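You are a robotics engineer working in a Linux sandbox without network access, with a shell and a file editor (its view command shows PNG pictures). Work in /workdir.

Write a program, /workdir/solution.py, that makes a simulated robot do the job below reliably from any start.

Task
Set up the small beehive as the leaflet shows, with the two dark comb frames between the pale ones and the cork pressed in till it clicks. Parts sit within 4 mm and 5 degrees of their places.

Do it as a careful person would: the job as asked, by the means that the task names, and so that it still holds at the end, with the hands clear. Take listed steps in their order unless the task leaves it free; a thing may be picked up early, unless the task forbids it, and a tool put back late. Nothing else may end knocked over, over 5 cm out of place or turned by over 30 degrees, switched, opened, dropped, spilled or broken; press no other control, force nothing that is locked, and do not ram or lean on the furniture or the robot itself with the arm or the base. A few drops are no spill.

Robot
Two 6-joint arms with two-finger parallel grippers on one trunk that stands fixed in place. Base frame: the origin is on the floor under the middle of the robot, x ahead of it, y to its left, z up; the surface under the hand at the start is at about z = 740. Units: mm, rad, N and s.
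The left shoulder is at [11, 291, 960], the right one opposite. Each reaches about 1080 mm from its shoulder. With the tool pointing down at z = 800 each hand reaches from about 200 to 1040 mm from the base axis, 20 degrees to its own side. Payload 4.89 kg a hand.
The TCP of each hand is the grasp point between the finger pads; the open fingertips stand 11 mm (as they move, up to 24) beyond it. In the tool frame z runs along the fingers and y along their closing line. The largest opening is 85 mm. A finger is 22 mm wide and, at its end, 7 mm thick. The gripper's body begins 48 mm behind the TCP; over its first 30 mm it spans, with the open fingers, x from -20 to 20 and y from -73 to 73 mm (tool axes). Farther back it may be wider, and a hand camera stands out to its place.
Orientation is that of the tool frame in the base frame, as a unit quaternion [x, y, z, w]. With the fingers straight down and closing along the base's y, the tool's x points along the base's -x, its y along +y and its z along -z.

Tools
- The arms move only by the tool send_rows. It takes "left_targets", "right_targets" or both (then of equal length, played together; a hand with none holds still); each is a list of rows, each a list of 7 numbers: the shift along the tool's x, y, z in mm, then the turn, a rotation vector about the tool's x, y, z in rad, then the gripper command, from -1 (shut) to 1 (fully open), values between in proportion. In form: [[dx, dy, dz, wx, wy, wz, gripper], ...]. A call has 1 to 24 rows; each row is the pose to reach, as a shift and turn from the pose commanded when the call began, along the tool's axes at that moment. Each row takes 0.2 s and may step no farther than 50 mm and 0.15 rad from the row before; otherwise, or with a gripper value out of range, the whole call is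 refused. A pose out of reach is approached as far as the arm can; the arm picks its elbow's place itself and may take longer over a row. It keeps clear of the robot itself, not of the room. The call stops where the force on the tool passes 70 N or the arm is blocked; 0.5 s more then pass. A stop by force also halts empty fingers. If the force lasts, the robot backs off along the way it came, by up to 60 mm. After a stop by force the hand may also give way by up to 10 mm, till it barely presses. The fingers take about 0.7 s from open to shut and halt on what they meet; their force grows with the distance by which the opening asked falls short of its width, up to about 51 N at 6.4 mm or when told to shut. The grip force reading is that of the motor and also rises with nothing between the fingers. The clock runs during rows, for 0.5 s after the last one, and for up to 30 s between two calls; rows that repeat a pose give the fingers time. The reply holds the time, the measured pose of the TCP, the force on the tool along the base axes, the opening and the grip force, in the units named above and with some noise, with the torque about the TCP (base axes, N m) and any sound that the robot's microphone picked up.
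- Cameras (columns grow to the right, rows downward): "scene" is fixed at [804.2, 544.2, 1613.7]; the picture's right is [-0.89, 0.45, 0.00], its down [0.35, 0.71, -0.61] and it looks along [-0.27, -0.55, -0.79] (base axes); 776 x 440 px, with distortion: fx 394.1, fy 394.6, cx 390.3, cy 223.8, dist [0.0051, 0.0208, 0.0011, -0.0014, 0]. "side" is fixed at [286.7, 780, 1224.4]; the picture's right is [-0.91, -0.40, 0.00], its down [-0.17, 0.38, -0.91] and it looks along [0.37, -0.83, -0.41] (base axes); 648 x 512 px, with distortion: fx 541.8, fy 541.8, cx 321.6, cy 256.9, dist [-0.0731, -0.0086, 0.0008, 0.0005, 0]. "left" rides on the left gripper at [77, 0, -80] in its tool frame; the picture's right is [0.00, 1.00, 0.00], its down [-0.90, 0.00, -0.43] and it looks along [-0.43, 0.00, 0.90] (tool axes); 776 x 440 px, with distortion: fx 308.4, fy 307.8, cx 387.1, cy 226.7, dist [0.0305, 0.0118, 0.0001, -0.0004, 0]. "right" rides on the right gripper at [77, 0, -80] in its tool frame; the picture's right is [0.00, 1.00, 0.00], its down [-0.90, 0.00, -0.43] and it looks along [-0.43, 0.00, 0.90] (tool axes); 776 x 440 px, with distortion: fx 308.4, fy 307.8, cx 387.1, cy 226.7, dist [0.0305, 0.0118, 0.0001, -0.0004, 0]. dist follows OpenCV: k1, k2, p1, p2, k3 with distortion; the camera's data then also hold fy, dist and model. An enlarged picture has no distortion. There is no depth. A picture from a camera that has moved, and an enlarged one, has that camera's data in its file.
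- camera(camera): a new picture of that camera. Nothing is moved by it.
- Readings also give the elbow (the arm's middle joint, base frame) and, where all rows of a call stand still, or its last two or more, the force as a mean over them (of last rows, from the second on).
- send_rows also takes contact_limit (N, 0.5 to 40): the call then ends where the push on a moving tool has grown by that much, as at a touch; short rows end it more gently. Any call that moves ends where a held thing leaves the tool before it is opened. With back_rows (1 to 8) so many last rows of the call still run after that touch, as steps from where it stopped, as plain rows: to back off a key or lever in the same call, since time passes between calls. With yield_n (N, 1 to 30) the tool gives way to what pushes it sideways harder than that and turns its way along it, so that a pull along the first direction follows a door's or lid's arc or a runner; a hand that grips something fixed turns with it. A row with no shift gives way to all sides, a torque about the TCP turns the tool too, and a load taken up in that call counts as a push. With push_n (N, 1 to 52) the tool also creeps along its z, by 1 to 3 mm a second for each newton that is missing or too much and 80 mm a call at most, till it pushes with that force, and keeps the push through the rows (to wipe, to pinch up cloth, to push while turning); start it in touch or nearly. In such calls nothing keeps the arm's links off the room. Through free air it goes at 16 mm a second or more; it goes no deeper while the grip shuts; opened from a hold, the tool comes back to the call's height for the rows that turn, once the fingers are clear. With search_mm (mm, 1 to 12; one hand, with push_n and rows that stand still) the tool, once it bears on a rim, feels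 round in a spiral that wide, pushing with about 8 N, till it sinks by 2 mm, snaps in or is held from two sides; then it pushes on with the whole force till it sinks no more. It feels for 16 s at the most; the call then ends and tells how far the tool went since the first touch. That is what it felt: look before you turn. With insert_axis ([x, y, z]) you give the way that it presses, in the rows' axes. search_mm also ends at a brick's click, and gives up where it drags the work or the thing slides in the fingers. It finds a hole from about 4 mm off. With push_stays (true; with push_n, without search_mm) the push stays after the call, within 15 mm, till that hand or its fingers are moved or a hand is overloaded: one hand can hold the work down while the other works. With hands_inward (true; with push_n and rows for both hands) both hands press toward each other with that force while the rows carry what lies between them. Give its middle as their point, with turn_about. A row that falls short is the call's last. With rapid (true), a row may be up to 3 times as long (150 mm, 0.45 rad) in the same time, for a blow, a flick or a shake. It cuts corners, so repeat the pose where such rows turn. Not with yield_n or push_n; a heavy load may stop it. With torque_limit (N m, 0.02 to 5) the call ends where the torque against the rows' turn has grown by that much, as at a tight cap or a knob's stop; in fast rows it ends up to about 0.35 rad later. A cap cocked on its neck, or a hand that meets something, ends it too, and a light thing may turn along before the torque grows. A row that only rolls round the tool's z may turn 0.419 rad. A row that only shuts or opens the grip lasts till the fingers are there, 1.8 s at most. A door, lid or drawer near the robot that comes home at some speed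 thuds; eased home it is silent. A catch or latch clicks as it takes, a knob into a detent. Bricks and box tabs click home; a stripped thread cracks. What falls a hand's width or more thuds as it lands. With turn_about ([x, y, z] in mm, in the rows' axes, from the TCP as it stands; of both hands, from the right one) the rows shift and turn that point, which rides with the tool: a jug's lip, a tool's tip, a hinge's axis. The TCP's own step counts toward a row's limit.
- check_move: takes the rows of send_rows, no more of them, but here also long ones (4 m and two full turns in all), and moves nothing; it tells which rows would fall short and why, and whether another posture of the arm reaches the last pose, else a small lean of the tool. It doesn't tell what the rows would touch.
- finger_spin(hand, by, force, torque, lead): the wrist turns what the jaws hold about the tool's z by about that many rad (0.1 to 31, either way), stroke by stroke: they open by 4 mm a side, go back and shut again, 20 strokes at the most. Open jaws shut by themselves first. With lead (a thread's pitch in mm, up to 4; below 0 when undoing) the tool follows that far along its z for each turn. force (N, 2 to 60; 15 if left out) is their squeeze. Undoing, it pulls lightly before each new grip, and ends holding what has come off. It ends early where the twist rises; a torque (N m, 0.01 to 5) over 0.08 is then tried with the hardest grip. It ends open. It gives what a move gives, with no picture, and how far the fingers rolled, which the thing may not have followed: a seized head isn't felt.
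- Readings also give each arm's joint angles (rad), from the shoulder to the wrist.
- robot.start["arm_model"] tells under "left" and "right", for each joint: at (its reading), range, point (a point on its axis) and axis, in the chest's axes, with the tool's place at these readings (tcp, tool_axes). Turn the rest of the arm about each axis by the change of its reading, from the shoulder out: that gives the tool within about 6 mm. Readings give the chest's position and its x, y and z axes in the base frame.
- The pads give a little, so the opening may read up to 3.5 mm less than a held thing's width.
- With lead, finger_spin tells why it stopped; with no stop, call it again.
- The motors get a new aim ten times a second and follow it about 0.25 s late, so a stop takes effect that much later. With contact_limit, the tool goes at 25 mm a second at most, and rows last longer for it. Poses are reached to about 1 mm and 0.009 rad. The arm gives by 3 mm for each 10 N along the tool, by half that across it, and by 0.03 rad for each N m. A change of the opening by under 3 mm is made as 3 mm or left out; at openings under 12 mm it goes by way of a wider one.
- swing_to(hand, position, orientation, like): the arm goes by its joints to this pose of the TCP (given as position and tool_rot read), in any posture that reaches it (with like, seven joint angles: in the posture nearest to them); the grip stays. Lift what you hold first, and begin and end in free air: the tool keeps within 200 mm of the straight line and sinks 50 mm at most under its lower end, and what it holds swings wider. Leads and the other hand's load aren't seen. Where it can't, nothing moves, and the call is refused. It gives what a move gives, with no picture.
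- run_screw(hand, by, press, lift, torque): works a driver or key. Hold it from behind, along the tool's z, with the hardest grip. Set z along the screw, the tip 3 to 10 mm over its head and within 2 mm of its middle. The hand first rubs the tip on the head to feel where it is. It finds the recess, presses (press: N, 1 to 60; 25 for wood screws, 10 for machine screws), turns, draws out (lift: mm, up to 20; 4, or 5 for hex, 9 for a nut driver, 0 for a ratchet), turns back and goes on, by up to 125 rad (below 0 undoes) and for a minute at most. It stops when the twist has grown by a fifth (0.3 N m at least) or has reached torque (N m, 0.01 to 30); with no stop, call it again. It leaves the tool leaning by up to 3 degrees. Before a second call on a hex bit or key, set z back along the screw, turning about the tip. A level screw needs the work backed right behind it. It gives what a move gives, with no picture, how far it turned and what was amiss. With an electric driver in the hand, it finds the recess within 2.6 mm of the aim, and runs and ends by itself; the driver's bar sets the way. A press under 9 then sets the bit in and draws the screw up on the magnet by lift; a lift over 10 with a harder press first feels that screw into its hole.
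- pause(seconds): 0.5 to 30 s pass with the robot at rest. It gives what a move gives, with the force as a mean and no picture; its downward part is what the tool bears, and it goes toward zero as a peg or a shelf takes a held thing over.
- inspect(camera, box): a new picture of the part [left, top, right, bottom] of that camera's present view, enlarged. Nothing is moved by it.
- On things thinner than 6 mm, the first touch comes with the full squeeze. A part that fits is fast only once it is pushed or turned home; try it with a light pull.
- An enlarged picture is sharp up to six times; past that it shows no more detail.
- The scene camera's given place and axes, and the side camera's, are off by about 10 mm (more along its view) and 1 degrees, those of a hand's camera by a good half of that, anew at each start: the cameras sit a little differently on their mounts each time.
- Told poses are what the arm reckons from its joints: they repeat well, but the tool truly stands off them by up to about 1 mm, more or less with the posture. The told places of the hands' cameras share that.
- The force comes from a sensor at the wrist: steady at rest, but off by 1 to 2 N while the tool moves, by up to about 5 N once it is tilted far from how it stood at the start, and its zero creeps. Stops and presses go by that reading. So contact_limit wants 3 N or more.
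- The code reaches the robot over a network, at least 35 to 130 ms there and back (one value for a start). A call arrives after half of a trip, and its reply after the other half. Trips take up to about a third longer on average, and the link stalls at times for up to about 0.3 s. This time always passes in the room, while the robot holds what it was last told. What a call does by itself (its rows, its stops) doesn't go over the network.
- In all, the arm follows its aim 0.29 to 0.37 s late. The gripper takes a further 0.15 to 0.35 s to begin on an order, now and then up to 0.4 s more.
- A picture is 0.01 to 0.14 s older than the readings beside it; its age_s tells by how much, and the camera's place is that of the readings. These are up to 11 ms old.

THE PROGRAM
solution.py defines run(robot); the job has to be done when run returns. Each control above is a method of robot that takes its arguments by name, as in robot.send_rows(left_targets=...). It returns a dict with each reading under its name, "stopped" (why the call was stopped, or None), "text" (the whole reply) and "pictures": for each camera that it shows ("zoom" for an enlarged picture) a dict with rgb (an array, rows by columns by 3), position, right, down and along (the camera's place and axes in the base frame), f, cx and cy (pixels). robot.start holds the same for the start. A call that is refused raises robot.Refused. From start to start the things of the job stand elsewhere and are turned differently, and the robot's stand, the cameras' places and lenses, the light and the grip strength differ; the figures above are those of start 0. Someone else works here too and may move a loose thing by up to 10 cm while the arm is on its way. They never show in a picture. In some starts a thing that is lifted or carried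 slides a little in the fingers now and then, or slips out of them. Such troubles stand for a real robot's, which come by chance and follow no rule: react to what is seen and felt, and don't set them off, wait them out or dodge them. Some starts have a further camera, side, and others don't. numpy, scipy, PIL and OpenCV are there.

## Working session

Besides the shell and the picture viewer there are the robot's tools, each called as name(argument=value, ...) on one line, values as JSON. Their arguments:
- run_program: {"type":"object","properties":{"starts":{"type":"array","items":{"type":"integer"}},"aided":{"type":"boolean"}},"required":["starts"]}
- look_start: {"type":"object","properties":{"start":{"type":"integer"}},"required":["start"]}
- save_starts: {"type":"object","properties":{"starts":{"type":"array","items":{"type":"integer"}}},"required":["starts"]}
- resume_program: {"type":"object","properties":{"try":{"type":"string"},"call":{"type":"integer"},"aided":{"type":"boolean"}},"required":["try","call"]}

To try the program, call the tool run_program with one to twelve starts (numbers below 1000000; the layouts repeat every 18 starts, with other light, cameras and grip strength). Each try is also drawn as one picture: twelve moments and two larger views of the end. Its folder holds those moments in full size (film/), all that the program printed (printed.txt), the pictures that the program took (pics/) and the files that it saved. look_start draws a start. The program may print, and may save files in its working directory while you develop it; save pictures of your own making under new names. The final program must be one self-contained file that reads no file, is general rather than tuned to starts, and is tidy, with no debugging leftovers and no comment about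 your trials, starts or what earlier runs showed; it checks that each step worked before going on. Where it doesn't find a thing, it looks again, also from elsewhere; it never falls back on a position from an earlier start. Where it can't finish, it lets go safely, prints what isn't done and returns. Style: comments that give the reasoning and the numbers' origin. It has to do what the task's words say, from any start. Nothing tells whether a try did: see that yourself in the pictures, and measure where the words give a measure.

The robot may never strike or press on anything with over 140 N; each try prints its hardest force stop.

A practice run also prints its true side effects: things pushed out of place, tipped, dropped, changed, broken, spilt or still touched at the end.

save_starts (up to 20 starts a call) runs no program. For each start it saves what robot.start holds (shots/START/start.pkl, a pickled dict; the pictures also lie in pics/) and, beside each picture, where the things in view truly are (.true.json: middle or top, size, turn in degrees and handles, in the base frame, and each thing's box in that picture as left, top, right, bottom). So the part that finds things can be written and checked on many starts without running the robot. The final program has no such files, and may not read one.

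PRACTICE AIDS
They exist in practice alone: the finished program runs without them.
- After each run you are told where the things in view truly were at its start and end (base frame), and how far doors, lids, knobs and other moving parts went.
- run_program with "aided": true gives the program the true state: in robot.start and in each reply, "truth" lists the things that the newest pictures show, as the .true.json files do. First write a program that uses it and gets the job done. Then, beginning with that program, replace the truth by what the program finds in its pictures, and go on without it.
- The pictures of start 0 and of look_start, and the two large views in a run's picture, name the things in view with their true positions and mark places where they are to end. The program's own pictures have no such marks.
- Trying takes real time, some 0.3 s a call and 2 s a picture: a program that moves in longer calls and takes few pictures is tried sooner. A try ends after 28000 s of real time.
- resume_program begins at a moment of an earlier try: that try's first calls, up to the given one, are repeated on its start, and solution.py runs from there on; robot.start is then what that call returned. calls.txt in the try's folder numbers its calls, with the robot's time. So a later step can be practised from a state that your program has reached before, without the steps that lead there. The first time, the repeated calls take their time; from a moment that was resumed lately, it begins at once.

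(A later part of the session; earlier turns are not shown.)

View /workdir/runs/002_start0/pics/001_zoom.png

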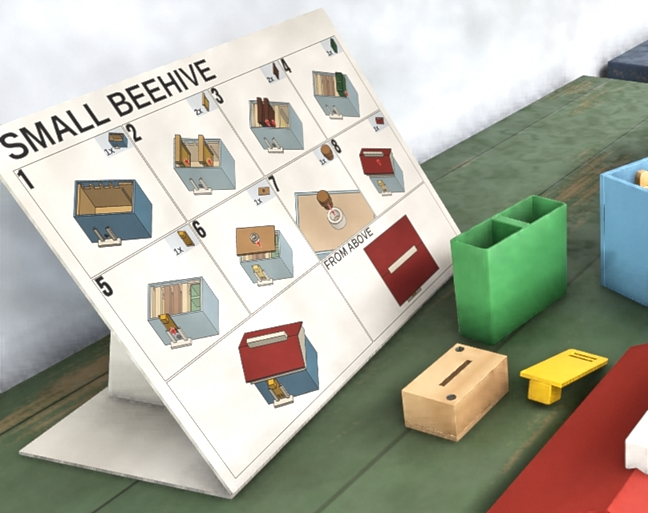

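View /workdir/runs/002_start0/pics/002_zoom.png

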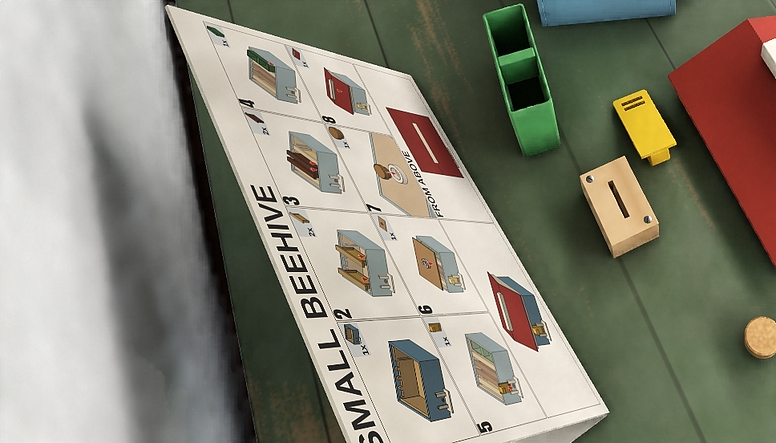

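View /workdir/runs/002_start0/pics/004_zoom.png

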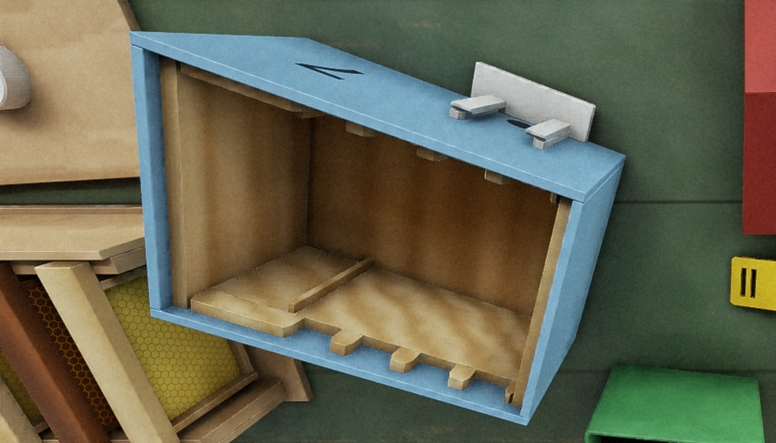

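View /workdir/runs/002_start0/pics/005_zoom.png

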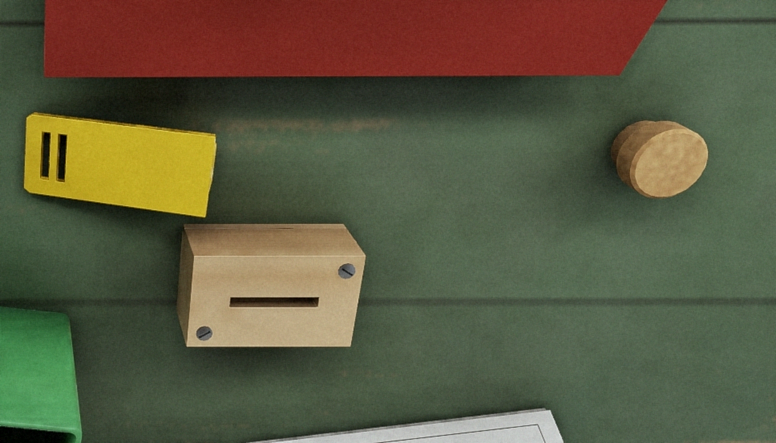

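View /workdir/runs/002_start0/pics/006_zoom.png

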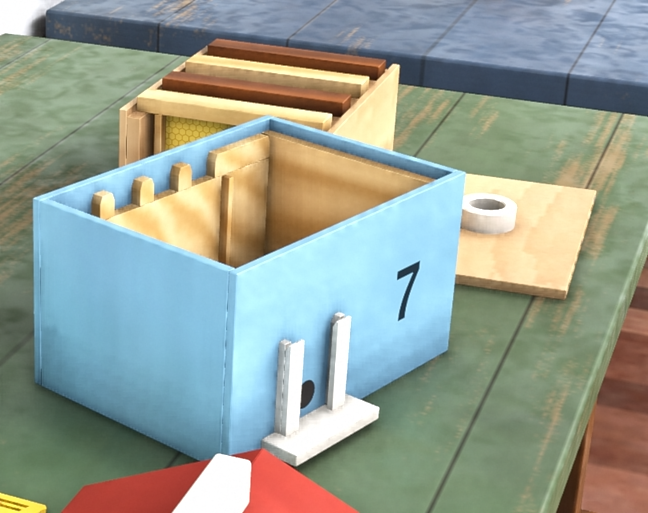

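View /workdir/runs/002_start0/film.png

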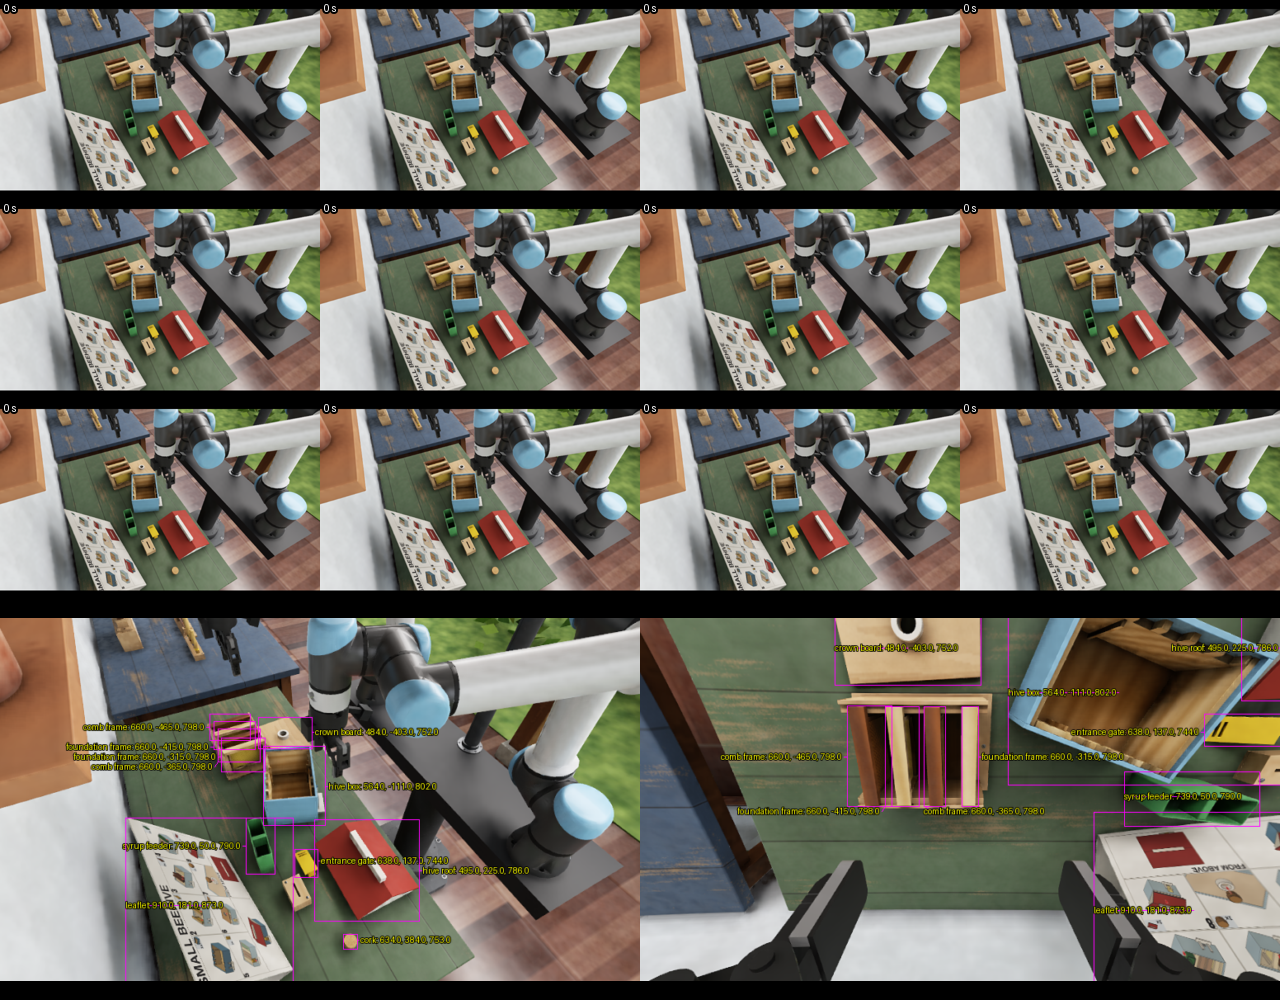

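```bash
cd /workdir; cat > /tmp/m.py <<'E'
import json,glob,cv2,numpy as np,pickle,os
for s in range(18):
    T={}
    st=pickle.load(open(f'shots/{s}/start.pkl','rb'))
    print('---',s,st['left_position'],st['right_position'],st['chest position'],list(st['pictures']))
    for c in ['scene','side','left','right']:
        f=f'shots/{s}/pics/000_{c}.true.json'
        if not os.path.exists(f): continue
        for t in json.load(open(f))['things']:
            T[(t['name'],tuple(t['centre']))]=t
    for k,t in T.items(): print('  ',t['name'],t['centre'],t['size'],t['yaw'],t['tilt'],t['foot_top_z'], {k:v for k,v in t.items() if k not in ('name','centre','size','yaw','tilt','foot_top_z','box')})
for g in range(3):
    ims=[cv2.imread(f'shots/{s}/pics/000_scene.png') for s in range(g*6,g*6+6)]
    print([i.shape for i in ims])
    ims=[cv2.resize(i,(776,440)) for i in ims]
    cv2.imwrite(f'pics/scenes{g}.png',np.vstack([np.hstack(ims[i:i+2]) for i in (0,2,4)]))
E
python3 /tmp/m.py
```

```text
--- 0 [552.8, 90.9, 1090.3] [636.1, -326.2, 1126.3] [0.1, 0.1, 959.9] ['scene', 'right', 'left', 'side']
   hive box [564.0, -111.0, 802.0] [222.0, 184.0, 124.0] -110.0 0 [740.0, 864.0] {}
   foundation frame [660.0, -315.0, 798.0] [22.0, 144.0, 92.0] -90.0 0 [752.0, 844.0] {}
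   comb frame [660.0, -365.0, 798.0] [22.0, 144.0, 92.0] -90.0 0 [752.0, 844.0] {}
   comb frame [660.0, -465.0, 798.0] [22.0, 144.0, 92.0] -90.0 0 [752.0, 844.0] {}
   foundation frame [660.0, -415.0, 798.0] [22.0, 144.0, 92.0] -90.0 0 [752.0, 844.0] {}
   syrup feeder [739.0, 50.0, 790.0] [44.0, 127.0, 100.0] -7.0 0 [740.0, 840.0] {}
   entrance gate [638.0, 137.0, 744.0] [40.0, 22.0, 88.0] 178.0 75 [722.0, 767.0] {}
   crown board [484.0, -403.0, 752.0] [208.0, 144.0, 24.0] -87.0 0 [740.0, 764.0] {}
   hive roof [495.0, 225.0, 786.0] [250.0, 194.0, 92.0] -90.0 0 [740.0, 832.0] {}
   cork [634.0, 384.0, 753.0] [34.0, 34.0, 26.0] -159.0 0 [740.0, 766.0] {}
   leaflet [910.0, 181.0, 873.0] [420.0, 193.0, 265.0] -82.0 0 [740.0, 1005.0] {}
--- 1 [537.1, 159.1, 1104.7] [710.5, -361.1, 1024.1] [0.1, -0.1, 960.1] ['scene', 'right', 'left', 'side']
   hive box [553.0, -60.0, 802.0] [222.0, 184.0, 124.0] 110.0 0 [740.0, 864.0] {}
   foundation frame [660.0, -265.0, 798.0] [22.0, 144.0, 92.0] -90.0 0 [752.0, 844.0] {}
   comb frame [660.0, -315.0, 798.0] [22.0, 144.0, 92.0] -90.0 0 [752.0, 844.0] {}
   comb frame [660.0, -415.0, 798.0] [22.0, 144.0, 92.0] -90.0 0 [752.0, 844.0] {}
   foundation frame [660.0, -365.0, 798.0] [22.0, 144.0, 92.0] -90.0 0 [752.0, 844.0] {}
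   syrup feeder [698.0, 160.0, 790.0] [44.0, 127.0, 100.0] -123.0 0 [740.0, 840.0] {}
   entrance gate [618.0, 450.0, 744.0] [40.0, 22.0, 88.0] -142.0 75 [722.0, 767.0] {}
   crown board [492.0, -359.0, 752.0] [208.0, 144.0, 24.0] -95.0 0 [740.0, 764.0] {}
   hive roof [507.0, 219.0, 786.0] [250.0, 194.0, 92.0] -91.0 0 [740.0, 832.0] {}
   cork [724.0, 359.0, 753.0] [34.0, 34.0, 26.0] -29.0 0 [740.0, 766.0] {}
--- 2 [613.9, 303.9, 1076.1] [501.1, -250.8, 1099.1] [0.0, 0.0, 960.0] ['scene', 'right', 'left', 'side']
   hive box [662.0, -6.0, 802.0] [222.0, 184.0, 124.0] 2.0 0 [740.0, 864.0] {}
   foundation frame [760.0, -165.0, 798.0] [22.0, 144.0, 92.0] -90.0 0 [752.0, 844.0] {}
   comb frame [760.0, -215.0, 798.0] [22.0, 144.0, 92.0] -90.0 0 [752.0, 844.0] {}
   comb frame [760.0, -315.0, 798.0] [22.0, 144.0, 92.0] -90.0 0 [752.0, 844.0] {}
   foundation frame [760.0, -265.0, 798.0] [22.0, 144.0, 92.0] -90.0 0 [752.0, 844.0] {}
   syrup feeder [805.0, 206.0, 790.0] [44.0, 127.0, 100.0] -76.0 0 [740.0, 840.0] {}
   entrance gate [870.0, -14.0, 744.0] [40.0, 22.0, 88.0] -56.0 75 [722.0, 767.0] {}
   crown board [597.0, -259.0, 752.0] [208.0, 144.0, 24.0] -92.0 0 [740.0, 764.0] {}
   hive roof [610.0, 365.0, 786.0] [250.0, 194.0, 92.0] -94.0 0 [740.0, 832.0] {}
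   cork [772.0, 466.0, 753.0] [34.0, 34.0, 26.0] -52.0 0 [740.0, 766.0] {}
--- 3 [583.6, 263.1, 1018.9] [539.1, -268.4, 1041.2] [0.0, -0.2, 960.0] ['scene', 'right', 'left', 'side']
   hive box [481.0, -14.0, 802.0] [222.0, 184.0, 124.0] -96.0 0 [740.0, 864.0] {}
   foundation frame [610.0, -215.0, 798.0] [22.0, 144.0, 92.0] -90.0 0 [752.0, 844.0] {}
   comb frame [610.0, -265.0, 798.0] [22.0, 144.0, 92.0] -90.0 0 [752.0, 844.0] {}
   comb frame [610.0, -365.0, 798.0] [22.0, 144.0, 92.0] -90.0 0 [752.0, 844.0] {}
   foundation frame [610.0, -315.0, 798.0] [22.0, 144.0, 92.0] -90.0 0 [752.0, 844.0] {}
   syrup feeder [694.0, 131.0, 790.0] [44.0, 127.0, 100.0] -178.0 0 [740.0, 840.0] {}
   entrance gate [490.0, 200.0, 744.0] [40.0, 22.0, 88.0] -174.0 75 [722.0, 767.0] {}
   crown board [427.0, -273.0, 752.0] [208.0, 144.0, 24.0] -85.0 0 [740.0, 764.0] {}
   hive roof [464.0, 374.0, 786.0] [250.0, 194.0, 92.0] 1.0 0 [740.0, 832.0] {}
   cork [677.0, 382.0, 753.0] [34.0, 34.0, 26.0] -177.0 0 [740.0, 766.0] {}
   leaflet [870.0, 275.0, 873.0] [420.0, 193.0, 265.0] -80.0 0 [740.0, 1005.0] {}
--- 4 [530.0, 345.9, 1020.4] [657.5, -248.1, 1039.8] [-0.2, 0.1, 959.9] ['scene', 'right', 'left', 'side']
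   hive box [619.0, 36.0, 802.0] [222.0, 184.0, 124.0] 28.0 0 [740.0, 864.0] {}
   foundation frame [760.0, -215.0, 798.0] [22.0, 144.0, 92.0] -90.0 0 [752.0, 844.0] {}
   comb frame [760.0, -265.0, 798.0] [22.0, 144.0, 92.0] -90.0 0 [752.0, 844.0] {}
   comb frame [760.0, -365.0, 798.0] [22.0, 144.0, 92.0] -90.0 0 [752.0, 844.0] {}
   foundation frame [760.0, -315.0, 798.0] [22.0, 144.0, 92.0] -90.0 0 [752.0, 844.0] {}
   syrup feeder [820.0, -143.0, 790.0] [44.0, 127.0, 100.0] -90.0 0 [740.0, 840.0] {}
   entrance gate [849.0, 481.0, 744.0] [40.0, 22.0, 88.0] -173.0 75 [722.0, 767.0] {}
   crown board [588.0, -283.0, 752.0] [208.0, 144.0, 24.0] -91.0 0 [740.0, 764.0] {}
   hive roof [627.0, 388.0, 786.0] [250.0, 194.0, 92.0] 83.0 0 [740.0, 832.0] {}
   cork [778.0, 388.0, 753.0] [34.0, 34.0, 26.0] 59.0 0 [740.0, 766.0] {}
--- 5 [555.2, 73.2, 1044.4] [552.6, -400.8, 1100.4] [0.0, -0.2, 959.8] ['scene', 'right', 'left', 'side']
   hive box [476.0, -71.0, 802.0] [222.0, 184.0, 124.0] -129.0 0 [740.0, 864.0] {}
   foundation frame [660.0, -265.0, 798.0] [22.0, 144.0, 92.0] -90.0 0 [752.0, 844.0] {}
   comb frame [660.0, -315.0, 798.0] [22.0, 144.0, 92.0] -90.0 0 [752.0, 844.0] {}
   comb frame [660.0, -415.0, 798.0] [22.0, 144.0, 92.0] -90.0 0 [752.0, 844.0] {}
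   foundation frame [660.0, -365.0, 798.0] [22.0, 144.0, 92.0] -90.0 0 [752.0, 844.0] {}
   syrup feeder [719.0, 104.0, 790.0] [44.0, 127.0, 100.0] 30.0 0 [740.0, 840.0] {}
   entrance gate [702.0, -95.0, 744.0] [40.0, 22.0, 88.0] -54.0 75 [722.0, 767.0] {}
   crown board [488.0, -366.0, 752.0] [208.0, 144.0, 24.0] -90.0 0 [740.0, 764.0] {}
   hive roof [521.0, 226.0, 786.0] [250.0, 194.0, 92.0] -85.0 0 [740.0, 832.0] {}
   cork [629.0, 499.0, 753.0] [34.0, 34.0, 26.0] 153.0 0 [740.0, 766.0] {}
   leaflet [921.0, 209.0, 873.0] [420.0, 193.0, 265.0] -80.0 0 [740.0, 1005.0] {}
--- 6 [541.1, 147.1, 1050.8] [626.1, -236.6, 1087.7] [-0.2, -0.2, 960.0] ['scene', 'right', 'left', 'side']
   hive box [561.0, -39.0, 802.0] [222.0, 184.0, 124.0] 180.0 0 [740.0, 864.0] {}
   foundation frame [660.0, -215.0, 798.0] [22.0, 144.0, 92.0] -90.0 0 [752.0, 844.0] {}
   comb frame [660.0, -265.0, 798.0] [22.0, 144.0, 92.0] -90.0 0 [752.0, 844.0] {}
   comb frame [660.0, -365.0, 798.0] [22.0, 144.0, 92.0] -90.0 0 [752.0, 844.0] {}
   foundation frame [660.0, -315.0, 798.0] [22.0, 144.0, 92.0] -90.0 0 [752.0, 844.0] {}
   syrup feeder [587.0, 144.0, 790.0] [44.0, 127.0, 100.0] -28.0 0 [740.0, 840.0] {}
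   entrance gate [456.0, 117.0, 744.0] [40.0, 22.0, 88.0] -165.0 75 [722.0, 767.0] {}
   crown board [490.0, -281.0, 752.0] [208.0, 144.0, 24.0] -89.0 0 [740.0, 764.0] {}
   hive roof [527.0, 354.0, 786.0] [250.0, 194.0, 92.0] -8.0 0 [740.0, 832.0] {}
   cork [661.0, 509.0, 753.0] [34.0, 34.0, 26.0] 80.0 0 [740.0, 766.0] {}
--- 7 [586.7, 214.9, 1070.5] [546.5, -237.9, 1122.1] [0.1, -0.1, 960.0] ['scene', 'right', 'left', 'side']
   hive box [714.0, -70.0, 802.0] [222.0, 184.0, 124.0] 10.0 0 [740.0, 864.0] {}
   foundation frame [610.0, -215.0, 798.0] [22.0, 144.0, 92.0] -90.0 0 [752.0, 844.0] {}
   comb frame [610.0, -265.0, 798.0] [22.0, 144.0, 92.0] -90.0 0 [752.0, 844.0] {}
   comb frame [610.0, -365.0, 798.0] [22.0, 144.0, 92.0] -90.0 0 [752.0, 844.0] {}
   foundation frame [610.0, -315.0, 798.0] [22.0, 144.0, 92.0] -90.0 0 [752.0, 844.0] {}
   syrup feeder [419.0, -41.0, 790.0] [44.0, 127.0, 100.0] 27.0 0 [740.0, 840.0] {}
   entrance gate [473.0, 476.0, 744.0] [40.0, 22.0, 88.0] 139.0 75 [722.0, 767.0] {}
   crown board [430.0, -335.0, 752.0] [208.0, 144.0, 24.0] -92.0 0 [740.0, 764.0] {}
   hive roof [519.0, 279.0, 786.0] [250.0, 194.0, 92.0] -96.0 0 [740.0, 832.0] {}
   cork [700.0, 476.0, 753.0] [34.0, 34.0, 26.0] 180.0 0 [740.0, 766.0] {}
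   leaflet [863.0, 343.0, 873.0] [420.0, 193.0, 265.0] -82.0 0 [740.0, 1005.0] {}
--- 8 [630.1, 259.2, 1127.5] [689.6, -303.8, 1054.6] [-0.0, -0.2, 960.0] ['scene', 'right', 'left', 'side']
   hive box [662.0, -22.0, 802.0] [222.0, 184.0, 124.0] -94.0 0 [740.0, 864.0] {}
   foundation frame [710.0, -215.0, 798.0] [22.0, 144.0, 92.0] -90.0 0 [752.0, 844.0] {}
   comb frame [710.0, -265.0, 798.0] [22.0, 144.0, 92.0] -90.0 0 [752.0, 844.0] {}
   comb frame [710.0, -365.0, 798.0] [22.0, 144.0, 92.0] -90.0 0 [752.0, 844.0] {}
   foundation frame [710.0, -315.0, 798.0] [22.0, 144.0, 92.0] -90.0 0 [752.0, 844.0] {}
   syrup feeder [778.0, 186.0, 790.0] [44.0, 127.0, 100.0] 17.0 0 [740.0, 840.0] {}
   entrance gate [641.0, 534.0, 744.0] [40.0, 22.0, 88.0] 51.0 75 [722.0, 767.0] {}
   crown board [533.0, -314.0, 752.0] [208.0, 144.0, 24.0] -98.0 0 [740.0, 764.0] {}
   hive roof [567.0, 285.0, 786.0] [250.0, 194.0, 92.0] -89.0 0 [740.0, 832.0] {}
   cork [791.0, 521.0, 753.0] [34.0, 34.0, 26.0] 77.0 0 [740.0, 766.0] {}
   leaflet [959.0, 294.0, 873.0] [420.0, 193.0, 265.0] -82.0 0 [740.0, 1005.0] {}
--- 9 [552.0, 96.5, 1083.2] [606.9, -455.9, 1103.0] [0.0, 0.0, 959.9] ['scene', 'right', 'left', 'side']
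   hive box [475.0, -125.0, 802.0] [222.0, 184.0, 124.0] -154.0 0 [740.0, 864.0] {}
   foundation frame [560.0, -315.0, 798.0] [22.0, 144.0, 92.0] -90.0 0 [752.0, 844.0] {}
   comb frame [560.0, -365.0, 798.0] [22.0, 144.0, 92.0] -90.0 0 [752.0, 844.0] {}
   comb frame [560.0, -465.0, 798.0] [22.0, 144.0, 92.0] -90.0 0 [752.0, 844.0] {}
   foundation frame [560.0, -415.0, 798.0] [22.0, 144.0, 92.0] -90.0 0 [752.0, 844.0] {}
   syrup feeder [600.0, 100.0, 790.0] [44.0, 127.0, 100.0] -90.0 0 [740.0, 840.0] {}
   entrance gate [472.0, 371.0, 744.0] [40.0, 22.0, 88.0] 56.0 75 [722.0, 767.0] {}
   crown board [369.0, -433.0, 752.0] [208.0, 144.0, 24.0] -87.0 0 [740.0, 764.0] {}
   hive roof [404.0, 182.0, 786.0] [250.0, 194.0, 92.0] -86.0 0 [740.0, 832.0] {}
   cork [580.0, 304.0, 753.0] [34.0, 34.0, 26.0] 37.0 0 [740.0, 766.0] {}
   leaflet [802.0, 221.0, 873.0] [420.0, 193.0, 265.0] -84.0 0 [740.0, 1005.0] {}
--- 10 [543.3, 292.5, 1036.3] [598.6, -249.0, 1120.3] [0.0, -0.1, 960.0] ['scene', 'right', 'left', 'side']
   hive box [546.0, 60.0, 802.0] [222.0, 184.0, 124.0] 110.0 0 [740.0, 864.0] {}
   foundation frame [610.0, -215.0, 798.0] [22.0, 144.0, 92.0] -90.0 0 [752.0, 844.0] {}
   comb frame [610.0, -265.0, 798.0] [22.0, 144.0, 92.0] -90.0 0 [752.0, 844.0] {}
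   comb frame [610.0, -365.0, 798.0] [22.0, 144.0, 92.0] -90.0 0 [752.0, 844.0] {}
   foundation frame [610.0, -315.0, 798.0] [22.0, 144.0, 92.0] -90.0 0 [752.0, 844.0] {}
   syrup feeder [803.0, -71.0, 790.0] [44.0, 127.0, 100.0] 180.0 0 [740.0, 840.0] {}
   entrance gate [646.0, 402.0, 744.0] [40.0, 22.0, 88.0] 102.0 75 [722.0, 767.0] {}
   crown board [427.0, -314.0, 752.0] [208.0, 144.0, 24.0] -93.0 0 [740.0, 764.0] {}
   hive roof [452.0, 337.0, 786.0] [250.0, 194.0, 92.0] -5.0 0 [740.0, 832.0] {}
   cork [635.0, 471.0, 753.0] [34.0, 34.0, 26.0] 2.0 0 [740.0, 766.0] {}
   leaflet [838.0, 317.0, 873.0] [420.0, 193.0, 265.0] -88.0 0 [740.0, 1005.0] {}
--- 11 [552.2, 97.4, 1069.4] [581.0, -481.0, 1033.3] [-0.0, 0.1, 960.1] ['scene', 'right', 'left', 'side']
   hive box [476.0, -115.0, 802.0] [222.0, 184.0, 124.0] -22.0 0 [740.0, 864.0] {}
   foundation frame [610.0, -315.0, 798.0] [22.0, 144.0, 92.0] -90.0 0 [752.0, 844.0] {}
   comb frame [610.0, -365.0, 798.0] [22.0, 144.0, 92.0] -90.0 0 [752.0, 844.0] {}
   comb frame [610.0, -465.0, 798.0] [22.0, 144.0, 92.0] -90.0 0 [752.0, 844.0] {}
   foundation frame [610.0, -415.0, 798.0] [22.0, 144.0, 92.0] -90.0 0 [752.0, 844.0] {}
   syrup feeder [652.0, 106.0, 790.0] [44.0, 127.0, 100.0] -85.0 0 [740.0, 840.0] {}
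   entrance gate [688.0, 17.0, 744.0] [40.0, 22.0, 88.0] -13.0 75 [722.0, 767.0] {}
   crown board [425.0, -399.0, 752.0] [208.0, 144.0, 24.0] -90.0 0 [740.0, 764.0] {}
   hive roof [462.0, 180.0, 786.0] [250.0, 194.0, 92.0] -95.0 0 [740.0, 832.0] {}
   cork [617.0, 332.0, 753.0] [34.0, 34.0, 26.0] -145.0 0 [740.0, 766.0] {}
   leaflet [835.0, 175.0, 873.0] [420.0, 193.0, 265.0] -88.0 0 [740.0, 1005.0] {}
--- 12 [577.7, 236.8, 1063.2] [698.8, -370.2, 1055.5] [0.1, -0.0, 960.0] ['scene', 'right', 'left', 'side']
   hive box [494.0, -53.0, 802.0] [222.0, 184.0, 124.0] -105.0 0 [740.0, 864.0] {}
   foundation frame [660.0, -265.0, 798.0] [22.0, 144.0, 92.0] -90.0 0 [752.0, 844.0] {}
   comb frame [660.0, -315.0, 798.0] [22.0, 144.0, 92.0] -90.0 0 [752.0, 844.0] {}
   comb frame [660.0, -415.0, 798.0] [22.0, 144.0, 92.0] -90.0 0 [752.0, 844.0] {}
   foundation frame [660.0, -365.0, 798.0] [22.0, 144.0, 92.0] -90.0 0 [752.0, 844.0] {}
   syrup feeder [705.0, 68.0, 790.0] [44.0, 127.0, 100.0] -56.0 0 [740.0, 840.0] {}
   entrance gate [651.0, 203.0, 744.0] [40.0, 22.0, 88.0] 3.0 75 [722.0, 767.0] {}
   crown board [482.0, -367.0, 752.0] [208.0, 144.0, 24.0] -100.0 0 [740.0, 764.0] {}
   hive roof [492.0, 251.0, 786.0] [250.0, 194.0, 92.0] 95.0 0 [740.0, 832.0] {}
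   cork [711.0, 350.0, 753.0] [34.0, 34.0, 26.0] 9.0 0 [740.0, 766.0] {}
   leaflet [918.0, 233.0, 873.0] [420.0, 193.0, 265.0] -80.0 0 [740.0, 1005.0] {}
--- 13 [598.1, 135.4, 1100.5] [551.3, -286.7, 1050.2] [0.1, -0.0, 960.0] ['scene', 'right', 'left', 'side']
   hive box [554.0, -93.0, 802.0] [222.0, 184.0, 124.0] 84.0 0 [740.0, 864.0] {}
   foundation frame [710.0, -265.0, 798.0] [22.0, 144.0, 92.0] -90.0 0 [752.0, 844.0] {}
   comb frame [710.0, -315.0, 798.0] [22.0, 144.0, 92.0] -90.0 0 [752.0, 844.0] {}
   comb frame [710.0, -415.0, 798.0] [22.0, 144.0, 92.0] -90.0 0 [752.0, 844.0] {}
   foundation frame [710.0, -365.0, 798.0] [22.0, 144.0, 92.0] -90.0 0 [752.0, 844.0] {}
   syrup feeder [763.0, 49.0, 790.0] [44.0, 127.0, 100.0] -6.0 0 [740.0, 840.0] {}
   entrance gate [568.0, 76.0, 744.0] [40.0, 22.0, 88.0] -90.0 75 [722.0, 767.0] {}
   crown board [533.0, -355.0, 752.0] [208.0, 144.0, 24.0] -100.0 0 [740.0, 764.0] {}
   hive roof [558.0, 262.0, 786.0] [250.0, 194.0, 92.0] -93.0 0 [740.0, 832.0] {}
   cork [777.0, 326.0, 753.0] [34.0, 34.0, 26.0] -120.0 0 [740.0, 766.0] {}
--- 14 [606.6, 192.6, 1067.3] [648.4, -288.8, 1107.3] [-0.1, 0.1, 959.9] ['scene', 'right', 'left', 'side']
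   hive box [566.0, 28.0, 802.0] [222.0, 184.0, 124.0] -91.0 0 [740.0, 864.0] {}
   foundation frame [710.0, -215.0, 798.0] [22.0, 144.0, 92.0] -90.0 0 [752.0, 844.0] {}
   comb frame [710.0, -265.0, 798.0] [22.0, 144.0, 92.0] -90.0 0 [752.0, 844.0] {}
   comb frame [710.0, -365.0, 798.0] [22.0, 144.0, 92.0] -90.0 0 [752.0, 844.0] {}
   foundation frame [710.0, -315.0, 798.0] [22.0, 144.0, 92.0] -90.0 0 [752.0, 844.0] {}
   syrup feeder [775.0, 133.0, 790.0] [44.0, 127.0, 100.0] -176.0 0 [740.0, 840.0] {}
   entrance gate [716.0, 193.0, 744.0] [40.0, 22.0, 88.0] -175.0 75 [722.0, 767.0] {}
   crown board [511.0, -270.0, 752.0] [208.0, 144.0, 24.0] -90.0 0 [740.0, 764.0] {}
   hive roof [560.0, 290.0, 786.0] [250.0, 194.0, 92.0] -90.0 0 [740.0, 832.0] {}
   cork [786.0, 432.0, 753.0] [34.0, 34.0, 26.0] 55.0 0 [740.0, 766.0] {}
   leaflet [968.0, 283.0, 873.0] [420.0, 193.0, 265.0] -80.0 0 [740.0, 1005.0] {}
--- 15 [535.2, 165.8, 1056.3] [639.0, -346.9, 1112.0] [0.1, -0.1, 960.0] ['scene', 'right', 'left', 'side']
   hive box [579.0, -41.0, 802.0] [222.0, 184.0, 124.0] 0.0 0 [740.0, 864.0] {}
   foundation frame [610.0, -215.0, 798.0] [22.0, 144.0, 92.0] -90.0 0 [752.0, 844.0] {}
   comb frame [610.0, -265.0, 798.0] [22.0, 144.0, 92.0] -90.0 0 [752.0, 844.0] {}
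   comb frame [610.0, -365.0, 798.0] [22.0, 144.0, 92.0] -90.0 0 [752.0, 844.0] {}
   foundation frame [610.0, -315.0, 798.0] [22.0, 144.0, 92.0] -90.0 0 [752.0, 844.0] {}
   syrup feeder [651.0, 190.0, 790.0] [44.0, 127.0, 100.0] 47.0 0 [740.0, 840.0] {}
   entrance gate [657.0, 358.0, 766.0] [40.0, 22.0, 88.0] 1.0 45 [727.0, 805.0] {}
   crown board [439.0, -343.0, 752.0] [208.0, 144.0, 24.0] -88.0 0 [740.0, 764.0] {}
   hive roof [456.0, 255.0, 786.0] [250.0, 194.0, 92.0] -88.0 0 [740.0, 832.0] {}
   cork [582.0, 441.0, 753.0] [34.0, 34.0, 26.0] 73.0 0 [740.0, 766.0] {}
   leaflet [869.0, 244.0, 873.0] [420.0, 193.0, 265.0] -80.0 0 [740.0, 1005.0] {}
--- 16 [631.3, 172.9, 1027.0] [514.0, -312.9, 1032.3] [0.0, 0.1, 959.8] ['scene', 'right', 'left', 'side']
   hive box [606.0, -92.0, 802.0] [222.0, 184.0, 124.0] -89.0 0 [740.0, 864.0] {}
   foundation frame [710.0, -265.0, 798.0] [22.0, 144.0, 92.0] -90.0 0 [752.0, 844.0] {}
   comb frame [710.0, -315.0, 798.0] [22.0, 144.0, 92.0] -90.0 0 [752.0, 844.0] {}
   comb frame [710.0, -415.0, 798.0] [22.0, 144.0, 92.0] -90.0 0 [752.0, 844.0] {}
   foundation frame [710.0, -365.0, 798.0] [22.0, 144.0, 92.0] -90.0 0 [752.0, 844.0] {}
   syrup feeder [750.0, 195.0, 790.0] [44.0, 127.0, 100.0] -99.0 0 [740.0, 840.0] {}
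   entrance gate [836.0, -56.0, 744.0] [40.0, 22.0, 88.0] -174.0 75 [722.0, 767.0] {}
   crown board [533.0, -392.0, 752.0] [208.0, 144.0, 24.0] -94.0 0 [740.0, 764.0] {}
   hive roof [554.0, 198.0, 786.0] [250.0, 194.0, 92.0] -93.0 0 [740.0, 832.0] {}
   cork [707.0, 327.0, 753.0] [34.0, 34.0, 26.0] 61.0 0 [740.0, 766.0] {}
   leaflet [960.0, 281.0, 873.0] [420.0, 193.0, 265.0] -81.0 0 [740.0, 1005.0] {}
--- 17 [548.0, 122.6, 1046.4] [478.0, -359.0, 1110.8] [0.1, 0.1, 960.0] ['scene', 'right', 'left', 'side']
   hive box [486.0, -97.0, 802.0] [222.0, 184.0, 124.0] 15.0 0 [740.0, 864.0] {}
   foundation frame [610.0, -265.0, 798.0] [22.0, 144.0, 92.0] -90.0 0 [752.0, 844.0] {}
   comb frame [610.0, -315.0, 798.0] [22.0, 144.0, 92.0] -90.0 0 [752.0, 844.0] {}
   comb frame [610.0, -415.0, 798.0] [22.0, 144.0, 92.0] -90.0 0 [752.0, 844.0] {}
   foundation frame [610.0, -365.0, 798.0] [22.0, 144.0, 92.0] -90.0 0 [752.0, 844.0] {}
   syrup feeder [643.0, 179.0, 790.0] [44.0, 127.0, 100.0] 101.0 0 [740.0, 840.0] {}
   entrance gate [684.0, 92.0, 744.0] [40.0, 22.0, 88.0] 12.0 75 [722.0, 767.0] {}
   crown board [434.0, -352.0, 752.0] [208.0, 144.0, 24.0] -91.0 0 [740.0, 764.0] {}
   hive roof [460.0, 226.0, 786.0] [250.0, 194.0, 92.0] -90.0 0 [740.0, 832.0] {}
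   cork [659.0, 395.0, 753.0] [34.0, 34.0, 26.0] 51.0 0 [740.0, 766.0] {}
   leaflet [856.0, 193.0, 873.0] [420.0, 193.0, 265.0] -82.0 0 [740.0, 1005.0] {}
[(440, 776, 3), (440, 776, 3), (440, 776, 3), (440, 776, 3), (440, 776, 3), (440, 776, 3)]
[(440, 776, 3), (440, 776, 3), (440, 776, 3), (440, 776, 3), (440, 776, 3), (440, 776, 3)]
[(440, 776, 3), (440, 776, 3), (440, 776, 3), (440, 776, 3), (440, 776, 3), (440, 776, 3)]
```

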